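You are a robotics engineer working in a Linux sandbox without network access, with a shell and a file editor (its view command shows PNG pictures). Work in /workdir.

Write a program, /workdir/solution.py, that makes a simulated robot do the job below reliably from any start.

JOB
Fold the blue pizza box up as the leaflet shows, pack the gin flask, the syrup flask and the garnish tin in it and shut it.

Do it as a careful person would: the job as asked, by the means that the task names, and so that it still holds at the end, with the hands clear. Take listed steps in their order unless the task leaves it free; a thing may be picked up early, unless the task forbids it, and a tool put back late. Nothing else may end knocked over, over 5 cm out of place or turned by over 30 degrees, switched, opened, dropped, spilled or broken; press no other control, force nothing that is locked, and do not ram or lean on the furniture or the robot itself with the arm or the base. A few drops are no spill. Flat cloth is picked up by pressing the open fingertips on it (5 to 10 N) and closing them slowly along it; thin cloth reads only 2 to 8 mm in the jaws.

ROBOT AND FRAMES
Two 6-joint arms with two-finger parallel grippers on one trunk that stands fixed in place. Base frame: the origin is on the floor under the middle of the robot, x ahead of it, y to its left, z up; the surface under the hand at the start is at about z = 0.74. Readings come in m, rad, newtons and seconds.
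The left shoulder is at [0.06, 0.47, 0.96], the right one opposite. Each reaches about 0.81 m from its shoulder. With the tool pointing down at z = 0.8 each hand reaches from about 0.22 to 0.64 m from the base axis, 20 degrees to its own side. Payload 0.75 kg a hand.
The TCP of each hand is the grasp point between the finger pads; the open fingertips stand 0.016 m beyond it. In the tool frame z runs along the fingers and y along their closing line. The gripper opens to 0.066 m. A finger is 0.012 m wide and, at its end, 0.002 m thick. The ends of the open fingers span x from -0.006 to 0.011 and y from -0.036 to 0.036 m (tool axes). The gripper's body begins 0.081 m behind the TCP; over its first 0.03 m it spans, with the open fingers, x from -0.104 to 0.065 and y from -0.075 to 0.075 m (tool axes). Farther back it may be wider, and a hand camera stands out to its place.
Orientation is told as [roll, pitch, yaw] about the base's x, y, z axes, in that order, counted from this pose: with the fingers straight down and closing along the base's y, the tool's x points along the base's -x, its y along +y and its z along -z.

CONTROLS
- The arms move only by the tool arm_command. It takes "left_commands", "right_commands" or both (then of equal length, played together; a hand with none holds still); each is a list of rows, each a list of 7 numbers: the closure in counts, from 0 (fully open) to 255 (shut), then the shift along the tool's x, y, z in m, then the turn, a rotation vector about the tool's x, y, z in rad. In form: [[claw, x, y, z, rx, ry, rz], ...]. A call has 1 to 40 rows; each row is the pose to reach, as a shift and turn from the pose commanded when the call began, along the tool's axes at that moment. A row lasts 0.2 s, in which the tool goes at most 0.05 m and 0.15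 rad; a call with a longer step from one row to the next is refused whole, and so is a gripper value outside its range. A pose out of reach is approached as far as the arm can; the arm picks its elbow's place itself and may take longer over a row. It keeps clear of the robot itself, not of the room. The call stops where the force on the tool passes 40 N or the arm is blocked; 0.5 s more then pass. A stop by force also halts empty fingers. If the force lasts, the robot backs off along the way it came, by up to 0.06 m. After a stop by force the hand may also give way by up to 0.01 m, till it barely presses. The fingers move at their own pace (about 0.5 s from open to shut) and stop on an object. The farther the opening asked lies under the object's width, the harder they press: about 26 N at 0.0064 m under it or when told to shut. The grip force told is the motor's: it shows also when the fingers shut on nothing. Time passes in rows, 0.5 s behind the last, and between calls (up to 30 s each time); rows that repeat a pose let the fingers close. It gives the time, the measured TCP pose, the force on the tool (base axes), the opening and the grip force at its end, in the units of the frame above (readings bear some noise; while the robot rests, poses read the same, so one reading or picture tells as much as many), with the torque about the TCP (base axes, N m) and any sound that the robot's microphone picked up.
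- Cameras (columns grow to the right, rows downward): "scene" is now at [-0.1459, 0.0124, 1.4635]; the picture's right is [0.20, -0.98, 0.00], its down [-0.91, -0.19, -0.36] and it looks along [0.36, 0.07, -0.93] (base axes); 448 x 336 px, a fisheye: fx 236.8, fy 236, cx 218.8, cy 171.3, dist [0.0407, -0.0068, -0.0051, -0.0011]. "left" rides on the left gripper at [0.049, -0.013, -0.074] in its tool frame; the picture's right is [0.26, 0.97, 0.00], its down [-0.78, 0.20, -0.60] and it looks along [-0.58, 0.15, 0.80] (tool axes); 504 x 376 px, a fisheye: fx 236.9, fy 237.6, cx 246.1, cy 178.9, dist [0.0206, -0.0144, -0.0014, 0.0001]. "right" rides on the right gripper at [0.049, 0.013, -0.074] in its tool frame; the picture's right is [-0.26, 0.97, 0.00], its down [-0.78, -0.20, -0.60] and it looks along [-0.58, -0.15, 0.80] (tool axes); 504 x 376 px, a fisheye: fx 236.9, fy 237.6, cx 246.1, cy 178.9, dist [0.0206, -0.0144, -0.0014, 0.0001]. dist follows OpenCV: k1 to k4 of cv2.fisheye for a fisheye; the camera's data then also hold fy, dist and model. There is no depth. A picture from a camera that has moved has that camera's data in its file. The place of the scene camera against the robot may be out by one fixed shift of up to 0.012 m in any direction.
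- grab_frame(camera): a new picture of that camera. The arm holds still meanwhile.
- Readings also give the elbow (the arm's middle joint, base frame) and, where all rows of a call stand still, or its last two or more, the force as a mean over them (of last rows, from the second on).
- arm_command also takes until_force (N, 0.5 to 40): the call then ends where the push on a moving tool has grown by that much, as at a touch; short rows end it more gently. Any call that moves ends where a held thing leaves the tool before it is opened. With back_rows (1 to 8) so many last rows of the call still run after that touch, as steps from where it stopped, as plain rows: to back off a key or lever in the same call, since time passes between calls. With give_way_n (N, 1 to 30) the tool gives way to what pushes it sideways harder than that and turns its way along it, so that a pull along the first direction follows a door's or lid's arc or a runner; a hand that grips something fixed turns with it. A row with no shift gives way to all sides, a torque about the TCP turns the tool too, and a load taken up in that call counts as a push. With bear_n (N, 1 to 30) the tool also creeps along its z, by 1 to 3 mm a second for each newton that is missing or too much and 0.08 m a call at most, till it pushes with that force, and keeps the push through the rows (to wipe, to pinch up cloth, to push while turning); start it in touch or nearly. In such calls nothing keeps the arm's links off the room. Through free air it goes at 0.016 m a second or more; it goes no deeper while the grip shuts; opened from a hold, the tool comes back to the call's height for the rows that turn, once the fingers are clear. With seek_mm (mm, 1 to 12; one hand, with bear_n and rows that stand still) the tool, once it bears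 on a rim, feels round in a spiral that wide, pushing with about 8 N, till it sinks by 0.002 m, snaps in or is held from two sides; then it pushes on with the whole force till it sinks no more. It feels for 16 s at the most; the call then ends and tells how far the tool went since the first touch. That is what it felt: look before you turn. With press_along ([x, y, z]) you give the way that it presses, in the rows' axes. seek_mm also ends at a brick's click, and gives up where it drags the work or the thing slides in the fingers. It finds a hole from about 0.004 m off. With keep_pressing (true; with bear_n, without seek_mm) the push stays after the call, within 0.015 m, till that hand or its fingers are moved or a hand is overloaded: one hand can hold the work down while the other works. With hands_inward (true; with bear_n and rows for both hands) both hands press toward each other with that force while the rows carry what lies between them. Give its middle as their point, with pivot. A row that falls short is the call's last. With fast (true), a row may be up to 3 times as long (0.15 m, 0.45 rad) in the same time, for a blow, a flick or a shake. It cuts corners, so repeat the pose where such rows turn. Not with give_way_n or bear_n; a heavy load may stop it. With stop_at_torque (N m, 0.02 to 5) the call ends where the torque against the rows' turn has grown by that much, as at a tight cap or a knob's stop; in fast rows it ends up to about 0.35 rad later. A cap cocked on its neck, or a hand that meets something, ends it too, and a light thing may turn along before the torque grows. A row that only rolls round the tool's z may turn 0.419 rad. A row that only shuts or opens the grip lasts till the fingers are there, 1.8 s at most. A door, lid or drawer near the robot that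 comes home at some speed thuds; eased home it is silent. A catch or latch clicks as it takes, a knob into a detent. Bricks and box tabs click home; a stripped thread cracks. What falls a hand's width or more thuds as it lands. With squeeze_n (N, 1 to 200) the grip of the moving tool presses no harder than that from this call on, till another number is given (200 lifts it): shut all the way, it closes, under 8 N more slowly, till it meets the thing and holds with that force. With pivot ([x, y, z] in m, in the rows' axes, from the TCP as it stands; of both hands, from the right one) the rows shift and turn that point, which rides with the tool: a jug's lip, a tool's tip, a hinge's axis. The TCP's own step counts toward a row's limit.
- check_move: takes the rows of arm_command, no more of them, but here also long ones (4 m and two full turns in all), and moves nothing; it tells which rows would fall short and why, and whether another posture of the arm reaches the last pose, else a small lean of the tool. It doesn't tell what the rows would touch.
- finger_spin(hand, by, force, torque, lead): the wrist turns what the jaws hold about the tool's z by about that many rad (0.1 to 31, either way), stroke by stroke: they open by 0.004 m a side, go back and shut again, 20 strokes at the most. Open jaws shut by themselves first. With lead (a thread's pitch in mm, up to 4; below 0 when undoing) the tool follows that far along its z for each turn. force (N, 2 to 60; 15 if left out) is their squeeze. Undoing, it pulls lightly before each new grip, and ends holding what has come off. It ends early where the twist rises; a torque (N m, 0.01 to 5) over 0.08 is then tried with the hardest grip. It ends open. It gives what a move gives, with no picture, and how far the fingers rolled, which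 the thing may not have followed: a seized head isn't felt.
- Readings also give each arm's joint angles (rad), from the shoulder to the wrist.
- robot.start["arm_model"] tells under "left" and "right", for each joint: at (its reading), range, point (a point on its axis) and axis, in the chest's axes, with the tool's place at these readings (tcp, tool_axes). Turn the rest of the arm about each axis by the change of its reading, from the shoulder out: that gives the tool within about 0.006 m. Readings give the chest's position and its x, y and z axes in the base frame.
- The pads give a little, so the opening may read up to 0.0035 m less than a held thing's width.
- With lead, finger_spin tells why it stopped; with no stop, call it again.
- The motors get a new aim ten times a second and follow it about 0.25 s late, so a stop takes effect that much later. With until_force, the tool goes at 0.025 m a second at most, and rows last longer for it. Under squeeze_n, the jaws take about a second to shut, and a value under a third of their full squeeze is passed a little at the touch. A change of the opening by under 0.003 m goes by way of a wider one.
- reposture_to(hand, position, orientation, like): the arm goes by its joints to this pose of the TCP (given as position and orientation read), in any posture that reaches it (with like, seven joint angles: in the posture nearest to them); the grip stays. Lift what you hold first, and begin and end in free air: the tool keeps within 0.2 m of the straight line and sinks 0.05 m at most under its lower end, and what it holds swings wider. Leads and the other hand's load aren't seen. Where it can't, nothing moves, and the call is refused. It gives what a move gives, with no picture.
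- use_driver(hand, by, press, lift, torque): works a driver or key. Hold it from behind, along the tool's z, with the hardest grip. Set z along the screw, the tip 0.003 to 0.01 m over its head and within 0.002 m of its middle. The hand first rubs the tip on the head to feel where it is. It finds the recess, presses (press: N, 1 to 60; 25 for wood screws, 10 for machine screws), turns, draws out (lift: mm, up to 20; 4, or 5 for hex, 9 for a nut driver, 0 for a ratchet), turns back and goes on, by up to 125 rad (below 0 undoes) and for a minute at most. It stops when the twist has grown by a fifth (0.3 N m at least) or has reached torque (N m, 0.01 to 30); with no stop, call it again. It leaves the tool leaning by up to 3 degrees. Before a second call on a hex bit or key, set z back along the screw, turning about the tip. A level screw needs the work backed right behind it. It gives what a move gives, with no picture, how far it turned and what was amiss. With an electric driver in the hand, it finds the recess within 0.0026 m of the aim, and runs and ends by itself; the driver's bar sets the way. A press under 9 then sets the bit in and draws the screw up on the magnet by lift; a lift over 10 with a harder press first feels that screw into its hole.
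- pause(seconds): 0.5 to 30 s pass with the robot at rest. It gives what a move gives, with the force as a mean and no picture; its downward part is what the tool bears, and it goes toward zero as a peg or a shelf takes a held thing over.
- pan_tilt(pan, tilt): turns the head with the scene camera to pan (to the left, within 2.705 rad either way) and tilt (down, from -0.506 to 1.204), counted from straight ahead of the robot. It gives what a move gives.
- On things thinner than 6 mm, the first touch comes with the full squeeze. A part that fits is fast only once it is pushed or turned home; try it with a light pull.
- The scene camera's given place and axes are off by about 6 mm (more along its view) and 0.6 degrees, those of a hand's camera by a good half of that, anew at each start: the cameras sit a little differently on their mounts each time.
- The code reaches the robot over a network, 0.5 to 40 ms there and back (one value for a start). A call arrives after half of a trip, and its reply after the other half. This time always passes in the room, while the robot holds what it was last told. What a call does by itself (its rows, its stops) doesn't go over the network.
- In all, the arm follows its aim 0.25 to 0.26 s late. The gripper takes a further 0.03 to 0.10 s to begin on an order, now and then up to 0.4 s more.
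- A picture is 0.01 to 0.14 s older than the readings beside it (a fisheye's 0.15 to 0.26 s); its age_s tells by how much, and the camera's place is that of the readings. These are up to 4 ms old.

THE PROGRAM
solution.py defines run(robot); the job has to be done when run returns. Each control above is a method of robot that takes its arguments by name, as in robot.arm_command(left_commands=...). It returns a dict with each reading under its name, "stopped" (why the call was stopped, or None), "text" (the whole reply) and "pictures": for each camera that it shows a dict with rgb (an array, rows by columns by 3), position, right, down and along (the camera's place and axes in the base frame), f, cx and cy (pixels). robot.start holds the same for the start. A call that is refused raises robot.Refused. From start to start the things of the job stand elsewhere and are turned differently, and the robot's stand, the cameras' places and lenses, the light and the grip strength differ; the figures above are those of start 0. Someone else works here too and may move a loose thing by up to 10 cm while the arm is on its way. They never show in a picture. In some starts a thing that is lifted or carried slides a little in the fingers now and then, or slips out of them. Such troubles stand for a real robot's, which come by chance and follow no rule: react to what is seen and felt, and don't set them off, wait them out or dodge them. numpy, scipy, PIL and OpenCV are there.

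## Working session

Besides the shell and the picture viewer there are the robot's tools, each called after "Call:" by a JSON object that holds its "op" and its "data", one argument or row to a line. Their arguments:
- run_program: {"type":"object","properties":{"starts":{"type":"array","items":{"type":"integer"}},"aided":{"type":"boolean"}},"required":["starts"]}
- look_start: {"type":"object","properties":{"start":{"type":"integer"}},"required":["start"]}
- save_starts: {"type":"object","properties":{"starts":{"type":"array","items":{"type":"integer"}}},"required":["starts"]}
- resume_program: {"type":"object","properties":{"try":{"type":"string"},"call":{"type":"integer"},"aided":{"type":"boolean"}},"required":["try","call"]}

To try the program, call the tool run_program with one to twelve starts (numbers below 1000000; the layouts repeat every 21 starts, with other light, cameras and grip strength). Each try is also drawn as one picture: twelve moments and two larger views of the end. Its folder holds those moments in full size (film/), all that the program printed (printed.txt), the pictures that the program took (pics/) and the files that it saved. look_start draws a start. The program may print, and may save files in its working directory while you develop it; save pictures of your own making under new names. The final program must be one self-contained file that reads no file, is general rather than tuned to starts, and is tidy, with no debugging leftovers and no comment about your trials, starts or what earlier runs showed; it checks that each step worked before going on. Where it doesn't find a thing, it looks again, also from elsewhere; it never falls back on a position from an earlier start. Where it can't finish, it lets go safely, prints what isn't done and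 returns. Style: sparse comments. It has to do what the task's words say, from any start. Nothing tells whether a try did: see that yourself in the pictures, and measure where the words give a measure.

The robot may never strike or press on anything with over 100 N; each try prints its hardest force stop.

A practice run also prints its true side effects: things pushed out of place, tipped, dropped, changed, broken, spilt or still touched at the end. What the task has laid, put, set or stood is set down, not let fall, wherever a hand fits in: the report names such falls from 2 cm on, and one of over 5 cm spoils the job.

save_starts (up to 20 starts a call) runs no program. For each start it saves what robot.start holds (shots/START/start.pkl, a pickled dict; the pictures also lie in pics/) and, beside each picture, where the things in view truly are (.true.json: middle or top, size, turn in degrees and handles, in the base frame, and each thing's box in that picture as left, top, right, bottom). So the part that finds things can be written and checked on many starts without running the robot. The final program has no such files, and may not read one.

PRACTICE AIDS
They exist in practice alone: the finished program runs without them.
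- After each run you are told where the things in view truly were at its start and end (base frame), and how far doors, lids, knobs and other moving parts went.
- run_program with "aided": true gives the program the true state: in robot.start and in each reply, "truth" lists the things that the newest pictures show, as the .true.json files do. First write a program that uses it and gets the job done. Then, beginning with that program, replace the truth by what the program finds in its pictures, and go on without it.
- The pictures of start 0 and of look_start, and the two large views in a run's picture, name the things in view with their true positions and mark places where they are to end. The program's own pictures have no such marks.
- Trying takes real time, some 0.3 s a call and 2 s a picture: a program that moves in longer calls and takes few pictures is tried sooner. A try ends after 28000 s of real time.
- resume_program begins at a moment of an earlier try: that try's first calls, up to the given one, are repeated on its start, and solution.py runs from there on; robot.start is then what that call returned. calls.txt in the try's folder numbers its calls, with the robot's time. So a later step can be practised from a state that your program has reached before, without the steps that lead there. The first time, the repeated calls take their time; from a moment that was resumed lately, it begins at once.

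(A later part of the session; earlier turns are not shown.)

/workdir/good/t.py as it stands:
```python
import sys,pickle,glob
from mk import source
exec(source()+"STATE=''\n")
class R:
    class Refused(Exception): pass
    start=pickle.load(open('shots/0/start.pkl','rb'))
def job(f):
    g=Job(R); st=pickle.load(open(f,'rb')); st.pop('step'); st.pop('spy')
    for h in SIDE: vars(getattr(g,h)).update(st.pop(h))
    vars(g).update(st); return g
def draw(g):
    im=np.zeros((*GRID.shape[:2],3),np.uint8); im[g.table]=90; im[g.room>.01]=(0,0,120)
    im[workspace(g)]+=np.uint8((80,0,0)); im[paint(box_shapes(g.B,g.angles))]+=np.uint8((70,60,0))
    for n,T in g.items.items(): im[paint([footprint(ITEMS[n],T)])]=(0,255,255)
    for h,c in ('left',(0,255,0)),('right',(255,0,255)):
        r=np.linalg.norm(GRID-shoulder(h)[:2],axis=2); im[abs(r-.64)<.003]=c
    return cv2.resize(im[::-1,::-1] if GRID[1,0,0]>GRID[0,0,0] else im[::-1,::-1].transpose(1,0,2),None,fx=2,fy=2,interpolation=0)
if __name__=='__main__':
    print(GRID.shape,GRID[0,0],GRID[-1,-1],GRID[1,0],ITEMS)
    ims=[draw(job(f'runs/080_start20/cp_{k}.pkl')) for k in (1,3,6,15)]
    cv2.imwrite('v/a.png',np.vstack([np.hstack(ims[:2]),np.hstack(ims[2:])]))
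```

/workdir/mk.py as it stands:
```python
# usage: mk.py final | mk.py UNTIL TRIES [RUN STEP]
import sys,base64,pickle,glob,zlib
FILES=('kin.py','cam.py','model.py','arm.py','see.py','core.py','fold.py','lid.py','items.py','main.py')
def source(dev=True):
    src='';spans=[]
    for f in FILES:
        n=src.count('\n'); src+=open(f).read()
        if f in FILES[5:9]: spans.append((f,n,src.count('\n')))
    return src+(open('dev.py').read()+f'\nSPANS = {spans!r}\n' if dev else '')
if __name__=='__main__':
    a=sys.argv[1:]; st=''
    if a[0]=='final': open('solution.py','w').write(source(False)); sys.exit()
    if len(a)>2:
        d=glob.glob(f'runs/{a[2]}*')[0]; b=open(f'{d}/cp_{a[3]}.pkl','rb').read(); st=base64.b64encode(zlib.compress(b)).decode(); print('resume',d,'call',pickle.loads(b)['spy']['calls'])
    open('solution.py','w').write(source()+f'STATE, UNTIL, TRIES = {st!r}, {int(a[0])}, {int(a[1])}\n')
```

```bash
cd /workdir && ls && wc -l kin.py cam.py model.py arm.py see.py core.py fold.py lid.py items.py main.py && cat see.py
```

```text
arm.py
cam.py
core.py
dev.py
draw.py
dry.py
e069.py
ed.py
fold.py
good
half.txt
items.py
kin.py
lay.py
lib.py
lid.py
main.py
mk.py
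model.py
o.sh
old
pics
pv.py
runs
see.py
sheet.py
shots
sm.py
solution.py
start0
t.py
t2.py
t3.py
tset.py
v
   96 kin.py
   42 cam.py
  140 model.py
  243 arm.py
  296 see.py
  158 core.py
  374 fold.py
  242 lid.py
  197 items.py
   67 main.py
 1855 total


FINGERS = [[(-62, -38), (-80, -44), (-190, 35), (-280, 40), (-280, 220), (-85, 220)],
           [(66, -74), (215, -45), (280, -52), (280, 220), (185, 220), (66, -48)]]
STRIP = np.arange(-8, 8.1, 0.5)
TAPER = np.exp(-STRIP ** 2 / 32) / np.exp(-STRIP ** 2 / 32).sum()


def clear_view(cam, name, opening=OPEN, loaded=False):
    """Where the picture shows the room, not the fingers, their load or the lens's rim."""
    mask = np.zeros(cam.rgb.shape[:2], np.uint8)
    cv2.circle(mask, tuple(map(int, cam.c)), 250, 1, -1)
    for finger, way in zip(FINGERS, (1, -1)) if name in SIDE else []:
        P = np.array(finger, float)
        shift = way * (OPEN - opening) * np.outer(1200 + 8 * np.maximum(P[:, 1], 0), [1, -0.22])
        cv2.fillPoly(mask, [np.int32((P + shift) * [SIDE[name], 1] + cam.c)], 0)
    if loaded:
        cv2.ellipse(mask, tuple(map(int, cam.c - [0, 20])), (85, 150), -14 * SIDE[name], 0, 360, 0, -1)
    return mask.astype(np.float32)


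def blueness(rgb):
    f = cv2.GaussianBlur(rgb.astype(np.float32), (0, 0), 0.6)
    return np.clip(5 * (f[..., 2] - f[..., 0]) / (f[..., 2] + f[..., 0] + 16), -1, 1)


def cast(cam, prisms, frames, uv):
    rays = (cam.ray(uv.reshape(-1, 2)) @ cam.R.T).astype(np.float32)
    hits = np.array([(np.full(len(rays), 8.0), -np.ones(len(rays)))] + [p.hit(frames[p.part], cam.p, rays) for p in prisms])
    first = hits[:, 0].argmin(0)
    return [v.reshape(uv.shape[:-1]) for v in (*hits[first, :, np.arange(len(rays))].T, first - 1)]


class Edges:
    """Short lines across the model's visible edges, and how well the picture matches each at each shift."""

    def __init__(self, cam, image, prisms, frames, reach, gap):
        self.cam = cam
        P = np.vstack([apply(frames[p.part], p.marks) for p in prisms])
        uv = cam.project(P)
        way = cam.project(np.vstack([apply(frames[p.part], p.marks + p.ways) for p in prisms])) - uv
        length = np.linalg.norm(way, axis=1) + 1e-9
        keep = np.diff(np.floor(np.cumsum(length) / gap), prepend=0) > 0
        keep &= sample(cv2.dilate(cam.view, np.ones((21, 21))), uv[:, None])[:, 0] > 0.5
        i = np.flatnonzero(keep)
        source = np.concatenate([[k] * len(p.marks) for k, p in enumerate(prisms)])
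        if len(i):
            depth, _, first = cast(cam, prisms, frames, uv[i])
            i = i[(depth > np.linalg.norm(P[i] - cam.p, axis=1) - 0.008) | (first == source[i]) & (prisms is BOX)]
        if not len(i):
            raise Failed('the thing is out of view')
        n = np.c_[-way[i, 1], way[i, 0]] / length[i, None]
        T = cast(cam, prisms, frames, uv[i, None] + n[:, None] * STRIP[:, None])[1]
        T = gaussian_filter1d(T, 1.6, axis=1, mode='nearest')
        T -= (T @ TAPER)[:, None]
        power = T ** 2 @ TAPER
        ok = power > min(0.3, power.max())
        i, self.n, T = i[ok], n[ok], T[ok] * TAPER / power[ok, None]
        self.uv = uv[i]
        self.parts = list(dict.fromkeys(p.part for p in prisms))
        self.owner = np.array([self.parts.index(p.part) for p in prisms])[source[i]]
        self.local = np.vstack([p.marks for p in prisms])[i]
        self.shifts = np.arange(-reach, reach + 0.1, 0.5)
        U = self.uv[:, None] + self.n[:, None] * np.arange(-reach - 8, reach + 8.1, 0.5)[:, None]
        seen = sliding_window_view(sample(cam.view, U), len(STRIP), 1)[..., 6:-6].min(2) > 0.9
        match = np.einsum('idk,ik->id', sliding_window_view(sample(image, U), len(STRIP), 1), T)
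        self.seen, self.match = seen, np.clip(match, 0, 1.2) * seen

    def moved(self, frames):
        M = np.array([frames[part] for part in self.parts])[self.owner]
        return ((self.cam.project(np.einsum('nij,nj->ni', M[:, :3, :3], self.local) + M[:, :3, 3]) - self.uv) * self.n).sum(1)

    def at(self, table, d):
        k = np.rint((d - self.shifts[0]) * 2).astype(int)
        return np.where((k >= 0) & (k < table.shape[1]), table[np.arange(len(table)), np.clip(k, 0, table.shape[1] - 1)], 0)

    def climb(self, J, x0, X, blurs):
        """Draws each row of X toward the matching edges near it, against a unit prior."""
        m = self.match
        peaks = np.pad(m[:, 1:-1] * (m[:, 1:-1] >= m[:, 2:]) * (m[:, 1:-1] > m[:, :-2]), ((0, 0), (1, 1))) ** 2
        for blur in blurs:
            G = np.exp(-(self.shifts[:, None] - self.shifts) ** 2 / (2 * blur ** 2))
            mass = peaks @ G
            aim = peaks * self.shifts @ G / (mass + 1e-9)
            for _ in range(3):
                d = (X - x0) @ J.T
                w = self.at(mass / (mass + 0.15), d) / max(blur, 2.0) ** 2
                H = (J.T * w[:, None]) @ J + np.eye(len(x0))
                X = np.linalg.solve(H, ((w * (self.at(aim, d) + J @ x0)) @ J)[..., None])[..., 0]
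        score = self.at(mass, (X - x0) @ J.T).sum(1) - (X ** 2).sum(1)
        return X[score.argmax()], H[score.argmax()]


def fit(cam, image, prisms, frames_at, size, reaches=(45, 20, 8), gap=6):
    """The unit-prior parameters x for which frames_at(x) matches the picture, their covariance and the edges."""
    x, rng = np.zeros(size), np.random.default_rng(0)
    for k, reach in enumerate(reaches):
        edges = Edges(cam, image, prisms, frames_at(x), reach, gap)
        J = np.array([edges.moved(frames_at(x + 0.01 * e)) * 100 for e in np.eye(size)]).T
        X = x + rng.normal(size=(60 if k < len(reaches) - 1 else 1, size)) / (1 + 2 * k)
        X[0] = x
        x, H = edges.climb(J, x, X, [b for b in (10, 6, 3.5, 2, 1.2) if b <= max(2, reach / 4)])
    d = edges.moved(frames_at(x))
    edges.found = np.max([edges.at(edges.match, d + k) for k in (-1, 0, 1)], 0) > 0.3
    edges.shown = edges.at(edges.seen, d) > 0
    return x, np.linalg.inv(H), edges


def planar(x, y, yaw):
    return pose([x, y, TABLE], Rz(yaw))


def twist(v, about):
    R = expR(v[3:])
    return pose(about - R @ about + v[:3], R)


class Sight:
    """The box fitted to one picture: B as this camera sees it, place for the world, angles and their spreads."""

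    def __init__(self, cam, B, angles, free, slack, error, about, **kw):
        scale = np.r_[slack, error, np.radians(list(free.values()))]

        def state(x):
            v = x * scale
            place = pose([v[0], v[1], 0]) @ B @ pose([0, 0, 0], Rz(v[2]))
            return place, twist(v[3:9], about) @ place, {**angles, **{k: angles.get(k, 0) + math.degrees(a) for k, a in zip(free, v[9:])}}

        def frames_at(x):
            _, Bx, ax = state(x)
            return {k: Bx @ F for k, F in panel_frames(ax).items()}

        x, cov, self.edges = fit(cam, blueness(cam.rgb), BOX, frames_at, len(scale), **kw)
        self.place, self.B, self.angles = state(x)
        self.spread = dict(zip(free, np.sqrt(np.diag(cov))[9:] * list(free.values())))
        self.found, self.shown = int(self.edges.found.sum()), int(self.edges.shown.sum())
        self.odd = float(x @ x)
        self.score = 1.5 * self.found - 0.5 * self.shown - self.odd


CELL = 0.003
GRID = np.stack(np.meshgrid(np.arange(0.1, 0.85, CELL), np.arange(-0.75, 0.48, CELL), indexing='ij'), -1)
DISC = [(24 * cos(a), 24 * sin(a)) for a in range(0, 360, 30)]
FLASK = [(19, -46), (19, 22), (9, 28), (9, 46), (-9, 46), (-9, 28), (-19, 22), (-19, -46)]
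ITEMS = {'gin flask': FLASK, 'syrup flask': FLASK, 'garnish tin': DISC}
GLASS = [Prism(0, FLASK[:3] + FLASK[5:], 1, 21, [1] * 8, [1, 21]), Prism(0, FLASK[2:6], 3, 19, [1] * 6, [3, 19])]


def from_above(cam, image, z):
    return sample(image, cam.project(np.dstack([GRID, np.full(GRID.shape[:2], TABLE + z)])))


def cells(P):
    return np.int32(np.rint((np.asarray(P)[..., 1::-1] - GRID[0, 0, ::-1]) / CELL))


def footprint(outline, T):
    return apply(T, np.c_[outline, np.zeros(len(outline))] / 1000)


def paint(shapes, margin=0.0):
    mask = np.zeros(GRID.shape[:2], np.uint8)
    for P in shapes:
        cv2.fillConvexPoly(mask, cv2.convexHull(cells(P)), 1)
    return cv2.distanceTransform(1 - mask, cv2.DIST_L2, 5) * CELL <= margin


def box_shapes(B, angles):
    F = panel_frames(angles)
    return [apply(B @ F[p.part], p.corners) for p in BOX]


def best_match(image, mask, centre, turns, allowed, ring=3):
    """Where, and turned by how much about its centre, the mask fits the image best: x, y, turn and score."""
    c = cells(centre)
    r = int(np.abs(np.argwhere(mask)[:, ::-1] - c).max() * 1.2) + ring + 3
    best = (0, 0, 0, -9)
    for turn in turns:
        M = cv2.getRotationMatrix2D(tuple(map(float, c)), turn, 1)
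        M[:, 2] += r - c
        inner = cv2.warpAffine(mask.astype(np.float32), M, (2 * r + 1, 2 * r + 1))
        rim = cv2.dilate(inner, np.ones((2 * ring + 1,) * 2)) - inner
        score = cv2.filter2D(image, -1, inner / inner.sum() - rim / rim.sum(), borderType=cv2.BORDER_CONSTANT) / 2
        at = np.unravel_index(np.where(allowed, score, -9).argmax(), score.shape)
        best = max(best, (*GRID[at], D(turn), score[at]), key=lambda b: b[3])
    return best


def near(centre, radius):
    return np.linalg.norm(GRID - centre[:2], axis=2) < radius


def tones(cam):
    """How much each pixel looks like wood and like each of the items, from -1 to 1."""
    f = np.log(cv2.GaussianBlur(cam.rgb.astype(np.float32), (0, 0), 0.6) + 8)
    u, v, top = f[..., 1] - f[..., 0], f[..., 2] - f[..., 1], f.max(2)
    ahead = cam.on_plane(np.dstack(np.indices(u.shape)[::-1])[::4, ::4], TABLE)[..., 0] > 0.26
    warm = (u + v < -0.2) & (top > 4.7) & (np.abs(u - v / 1.9) < 0.15) & ahead.repeat(4, 0).repeat(4, 1)[:len(u), :u.shape[1]]
    if warm.sum() < 200:
        raise Failed('the table is out of view')
    lime = u - v / 1.9 - np.median((u - v / 1.9)[warm])
    shade = np.median((u + v)[warm])
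    fold = lambda *parts: np.clip(np.min(parts, 0), -1, 1).astype(np.float32)
    flask = fold((lime - 0.17) / 0.12, (-0.05 - v) / 0.1, (top - 3.3) / 0.3)
    pale = fold((u + v - 0.55 * shade) / (-0.25 * shade), (0.22 - u - v) / 0.1, (0.15 - lime) / 0.08, (top - 4.0) / 0.3)
    wood = fold((0.4 * shade - u - v) / 0.05, (0.13 - np.abs(lime)) / 0.05, (top - np.median(top[warm]) + 0.8) / 0.2)
    return {'wood': wood, 'flask': flask, 'green': fold((u - 0.03) / 0.08, flask), 'tin': np.where(top > 4.3, pale, pale * 0.2)}


def table_top(cam):
    wood = cv2.morphologyEx(np.uint8(from_above(cam, tones(cam)['wood'], 0) > 0), cv2.MORPH_OPEN, np.ones((3, 3)))
    _, labels, stats, _ = cv2.connectedComponentsWithStats(wood)
    return paint([GRID[np.isin(labels, 1 + np.flatnonzero(stats[1:, 4] > 0.2 * stats[1:, 4].max()))]])


def leaflet(cam, allowed):
    """What the leaflet hides of the table; its near rim is the leaflet's foot."""
    paper = np.uint8((from_above(cam, tones(cam)['tin'], 0) > 0) & (GRID[..., 0] > 0.45) & allowed)
    _, labels, stats, _ = cv2.connectedComponentsWithStats(cv2.morphologyEx(paper, cv2.MORPH_OPEN, np.ones((3, 3))))
    wide = 1 + np.flatnonzero(stats[1:, 4] > 500)
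    return paint([GRID[np.isin(labels, wide)]] if len(wide) else [])


def find_box(cam, B, angles, turns, radius):
    """The box's most likely places within the radius of B, one for each list of turns."""
    mask = paint([cam.on_plane(cam.project(P), TABLE) for P in box_shapes(B, angles)])
    image = from_above(cam, blueness(cam.rgb), 0)
    found = [best_match(image, mask, B[:3, 3], some, near(B[:3, 3], radius), 6) for some in turns]
    return [pose([x, y, TABLE], Rz(turn) @ B[:3, :3]) for x, y, turn, _ in found]


def find_items(cam, allowed):
    found, here, tone = {}, planar(0.4, 0, 0), tones(cam)
    flasks, green = (from_above(cam, tone[k] * cam.view, 0.014) for k in ('flask', 'green'))
    shape = paint([footprint(FLASK[:2] + FLASK[6:], here), footprint(FLASK[2:6], here)])
    for _ in range(2):
        x, y, turn, score = best_match(flasks, shape, here[:3, 3], range(0, 360, 10), allowed)
        if score > 0.35:
            body = paint([footprint(FLASK, planar(x, y, turn))])
            found.setdefault('gin flask' if green[body].mean() > -0.6 else 'syrup flask', planar(x, y, turn))
            flasks[body] = -1
    x, y, _, score = best_match(from_above(cam, tone['tin'] * cam.view, 0.022), paint([footprint(DISC, here)]), here[:3, 3], [0], allowed, 4)
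    if score > 0.4:
        found['garnish tin'] = planar(x, y, 0)
    return found


def fit_flask(cam, T):
    state = lambda x: pose([0.005 * x[0], 0.005 * x[1], 0]) @ T @ pose([0, 0, 0], Rz(x[2] * 0.1))
    return state(fit(cam, tones(cam)['flask'], GLASS, lambda x: {0: state(x)}, 3, (20, 8), 3)[0])


def fit_tin(cam, T):
    """Fits the two rings of the lid's label and rim, whose size also gives the distance."""
    image = np.log(cv2.GaussianBlur(cam.rgb.astype(np.float32), (0, 0), 0.7) + 20)
    ring = np.array([(cos(a), sin(a), 0) for a in range(0, 360, 12)])
    top = T[:3, 3] + [0, 0, 0.024]
    for span in 0.012, 0.002:
        x, y, k = np.stack(np.meshgrid(*[np.linspace(-span, span, 13)] * 3)).reshape(3, -1)
        P = top + np.c_[x, y, 0 * x] + np.outer(2 * k, (top - cam.p) / np.linalg.norm(top - cam.p))
        at = lambda r: sample(image, cam.project(P[:, None] + r * ring))
        edge = lambda r: np.tanh(np.linalg.norm(at(r - 0.0012) - at(r + 0.0012), axis=2) / 0.5).mean(1)
        top = P[np.argmax(edge(0.0184) + edge(0.0235) - 0.03 * ((P[:, 2] - TABLE - 0.024) / 0.008) ** 2)]
    return pose(top - [0, 0, 0.024], T[:3, :3])


def face_points(outline):
    P = np.array(outline, np.float32)
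    grid = np.stack(np.meshgrid(*map(np.arange, P.min(0), P.max(0) + 0.1, (2.0, 2.0))), -1).reshape(-1, 2)
    way = np.roll(P, -1, 0) - P
    inside = ((grid[:, None] - P) * (way[:, ::-1] * [-1, 1])).sum(2).min(1) > -1e-3
    return np.c_[grid[inside], np.full(inside.sum(), 3)] / 1000


FACES = {name: face_points(panel[3]) for name, panel in PANELS.items()}
FINGER = np.array([(x, y, 16 - s) for s in (0, 12, 24, 36, 48) for x in (-4 - s / 8, 3.5, 10 + s / 8) for y in (0, 1.5 + 0.31 * s, 3 + 0.62 * s)]) / 1000
BODY = np.array([(x, y, -81) for x in range(-104, 70, 13) for w in [75 if abs(x) < 30 else 30] for y in np.linspace(-w, w, 7)]) / 1000


def box_heights(B, angles):
    F = panel_frames(angles)
    P = np.vstack([apply(B @ F[name], points) for name, points in FACES.items()])
    H = np.zeros(GRID.shape[:2], np.float32)
    np.maximum.at(H, spots(P), np.float32(P[:, 2] - TABLE))
    return H


def spots(P):
    return tuple(np.clip(cells(P)[:, ::-1], 0, np.array(GRID.shape[:2]) - 1).T)


def clearance(H, T, opening):
    """How far the hand at T stays above the heights H."""
    finger = FINGER + [0, opening / 2, 0]
    P = apply(T, np.vstack([finger, finger * [1, -1, 1], BODY]))
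    return (P[:, 2] - TABLE - H[spots(P)]).min()
```

```bash
cd /workdir && cat core.py && cat tset.py t.py
```

```text
FAR, NEAR = ('side', 1), ('side', -1)
VIEWS = [(-0.2, 0.95), (0.3, 1.05), (-0.6, 0.85)]
HAND_ERROR = (0.005, 0.005, 0.004, 0.03, 0.03, 0.03)


def heading(T):
    return math.degrees(math.atan2(T[1, 0], T[0, 0]))


class Job:
    """The robot, and what is known of the room, the box and the items."""

    def __init__(self, robot):
        self.robot, self.last = robot, robot.start
        self.left, self.right = Arm(self, 'left'), Arm(self, 'right')
        self.B = self.table = self.held = self.view = None
        self.angles, self.doubt, self.options = dict.fromkeys(PANELS, 0.0), {}, [{}]
        self.items, self.laid, self.shift, self.clicks = {}, set(), np.zeros(3), 0
        self.room = np.float32(0.11 * (GRID[..., 0] < 0.19))

    def hear(self, reply):
        self.clicks += sum(line.count('click') for line in reply['text'].split('\n') if line.startswith('heard'))
        return reply

    def send(self, **rows):
        self.last = self.hear(self.robot.arm_command(**rows))
        return self.last

    def pause(self, seconds):
        self.last = self.hear(self.robot.pause(seconds=seconds))

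    def frame(self, name):
        return self.hear(self.robot.grab_frame(camera=name))['pictures'][name]

    def scene(self, view=VIEWS[0]):
        if view != self.view:
            self.hear(self.robot.pan_tilt(pan=view[0], tilt=view[1]))
            self.view = view
            self.pause(0.5)
        cam = Cam(self.frame('scene'))
        cam.p, cam.view = cam.p + self.shift, clear_view(cam, 'scene')
        return cam

    def park(self, *arms):
        for a in arms or (self.left, self.right):
            if not a.parked():
                a.go(PARK[a.h], OPEN)

    def heights(self, without=None):
        H = self.room.copy()
        for option in self.options if self.B is not None else []:
            H = np.maximum(H, box_heights(self.B, {**self.angles, **option}))
        for name, T in self.items.items():
            if name != without and name not in self.laid:
                H = np.maximum(H, np.float32(0.027 * paint([footprint(ITEMS[name], T)])))
        return H

    def expect(self, *options, doubt=8):
        """Notes the angles that the coming move may leave, the likeliest first."""
        self.options = list(options)
        self.angles.update(options[0])
        self.doubt.update(dict.fromkeys(options[0], doubt))

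    def know(self, angles):
        self.angles.update(angles)
        self.options, self.doubt = [{}], {k: v for k, v in self.doubt.items() if k not in angles}

    def match(self, cam, places, slack, error, about, share, **kw):
        fits = []
        for B, option in itertools.product(places, self.options):
            with contextlib.suppress(Failed):
                fits.append(Sight(cam, B, {**self.angles, **option}, self.doubt, (slack, slack, 4 * slack), error, about, **kw))
        best = max(fits, key=lambda s: s.score, default=None)
        if best is None or best.found < max(20, share * best.shown) or best.odd > 40:
            return None
        self.B = best.place
        if all(min(best.spread[k] for k in option) < 5 for option in self.options if option):
            self.options = [{}]
        for k in set(self.doubt) - set(self.options[0]):
            self.angles[k], self.doubt[k] = best.angles[k], max(3, best.spread[k])
        return best

    def look(self, a, needed=True, loaded=False):
        """The box's pose as this hand sees it from where it is, which takes out the arm's own error."""
        cam = a.camera(loaded)
        for slack in (0.005, 0.015):
            best = self.match(cam, [self.B], slack, HAND_ERROR, a.read()[:3, 3], 0.65)
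            if best:
                return best.B
        if needed:
            raise Failed('the box is not where it was')
        return self.B

    def watch(self, radius=0.0, view=VIEWS[0]):
        """Fits the box to the head camera's picture, searching within the radius; tells whether it was there."""
        cam, places = self.scene(view), [self.B]
        for option in self.options if radius else []:
            places += find_box(cam, self.B, {**self.angles, **option}, [range(-48, 49, 6)], radius)
        return self.match(cam, places, 0.006, (0,) * 6, self.B[:3, 3], 0.45, gap=3, reaches=(12, 6)) is not None

    def survey(self):
        """With both arms out of the way, finds the box and the items anew."""
        self.park()
        if not any(self.watch(0.16, view) for view in VIEWS):
            raise Failed('the box is not to be seen')
        self.items = {}
        for view in VIEWS:
            self.items = {**find_items(self.scene(view), self.table), **self.items}
            if len(self.items) == len(ITEMS):
                return
        for x, y in ((0.33, 0.17), (0.45, 0.1)):
            self.left.go(pose([x, y, 0.93], aim(-90, 0, -10)), OPEN)
            self.items = {**find_items(self.left.camera(), self.table), **self.items}
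        self.park()

    def let_go(self):
        """Opens both hands and draws them back the way their fingers point."""
        self.held = None
        for a in self.right, self.left:
            with contextlib.suppress(Failed):
                if not a.parked():
                    if a.opening() < 0.025:
                        a.jaws(0.03)
                    a.move(a.want, up(0.004 * (a.want[2, 2] < -0.5)) @ a.want)
                    a.move(a.want @ up(-0.05 - 0.05 * (a.want[2, 2] > -0.5)), step=0.012)
        self.park()


def map_table(g, cam):
    top = table_top(cam)
    depth = CELL * leaflet(cam, top & ~paint(box_shapes(g.B, {}), 0.02)).cumsum(0)
    g.room = np.maximum(g.room, np.float32(np.minimum(0.28, 2.7 * depth)))
    g.table = top & (depth == 0)


def find_things(g):
    """Finds the blank from the head, sets the head camera right by a hand's look at it, and maps the table."""
    g.park()
    for a in g.left, g.right:
        a.mount = fit_mount(a.h, [g.robot.start['pictures'][a.h], g.frame(a.h)])
    for view in VIEWS:
        cam = g.scene(view)
        places = find_box(cam, planar(0.42, -0.1, 0), {}, (range(-90, 90, 6), range(90, 270, 6)), 0.35)
        fits = [Sight(cam, B, {}, {}, (0.008, 0.008, 0.05), (0, 0, 0.008, 0, 0, 0), B[:3, 3], gap=3, reaches=(12, 6)) for B in places]
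        g.B = max(fits, key=lambda s: s.score).place
        if max(s.found for s in fits) > 40:
            break
    a, middle = g.right, apply(g.B, [0, -0.06, 0])
    a.go(pose([np.clip(middle[0], 0.32, 0.42), middle[1], TABLE + 0.15], aim(0)), OPEN)
    near_by = g.match(a.camera(), [s.place for s in fits], 0.018, HAND_ERROR, a.read()[:3, 3], 0.65)
    if not near_by:
        raise Failed('the blank is not to be seen')
    g.shift += g.B[:3, 3] - min(fits, key=lambda s: apart(s.place, g.B)[1]).B[:3, 3]
    g.park()
    map_table(g, g.scene())
    g.survey()
import sys,glob,pickle,zlib,json
from mk import source
exec(source(False)+open('draw.py').read())
def cam_of(e):
    c=Cam.__new__(Cam); vars(c).update(e['cam']); c.rgb=cv2.imdecode(c.rgb,1); c.view=np.frombuffer(zlib.decompress(c.view),np.uint8).reshape(c.rgb.shape[:2]).astype(np.float32); return c
def shots(h='scene'):
    for d in sorted(glob.glob('shots/*'),key=lambda d:int(d[6:])):
        s=pickle.load(open(d+'/start.pkl','rb')); c=Cam(s['pictures'][h]); c.view=clear_view(c,h)
        j=json.load(open(d+f'/pics/000_{h}.true.json')); yield 's'+d[6:],c,{t['name']:t for t in (j if isinstance(j,list) else j['things'])}
def parked():
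    seen=set()
    for d in sorted(glob.glob('runs/0[789]*'),reverse=True):
        n=d.split('start')[-1]
        try: L=pickle.load(open(d+'/log.pkl','rb'))
        except: continue
        E=[e for e in L if 'items' in e and 'find_things' in e['where']]
        if n not in seen and E: seen.add(n); yield 'r'+n,cam_of(E[0]),E[0]['things']
from tset import *
import collections
for h in sys.argv[1:]:
  cnt=collections.Counter(); tables={}
  for n,c,T in itertools.chain(parked() if h=='scene' else [],shots()):
    try:
        tp=table_top(c); lf=leaflet(c,tp); tables[n]=tp&(lf.cumsum(0)==0)
        if h=='scene' and lf.sum()<3500: print(n,'leaf',lf.sum())
    except Failed: pass
  for n,c,T in itertools.chain(parked() if h=='scene' else [],shots(h)):
    if n not in tables: continue
    try: F=find_items(c,tables[n])
    except Failed: continue
    x={k:(1000*np.linalg.norm(F[k][:2,3]-T[k]['centre'][:2]) if k in F else -1) for k in ITEMS if k in T}
    bad=[k[:3]+':%.0f'%v+('' if 'box' not in T[k] else str(T[k]['box'])) for k,v in x.items() if not 0<=v<45]; cnt['n']+=len(x); cnt['bad']+=len(bad)
    if bad: print(h,n,*bad)
  print(h,cnt)
```

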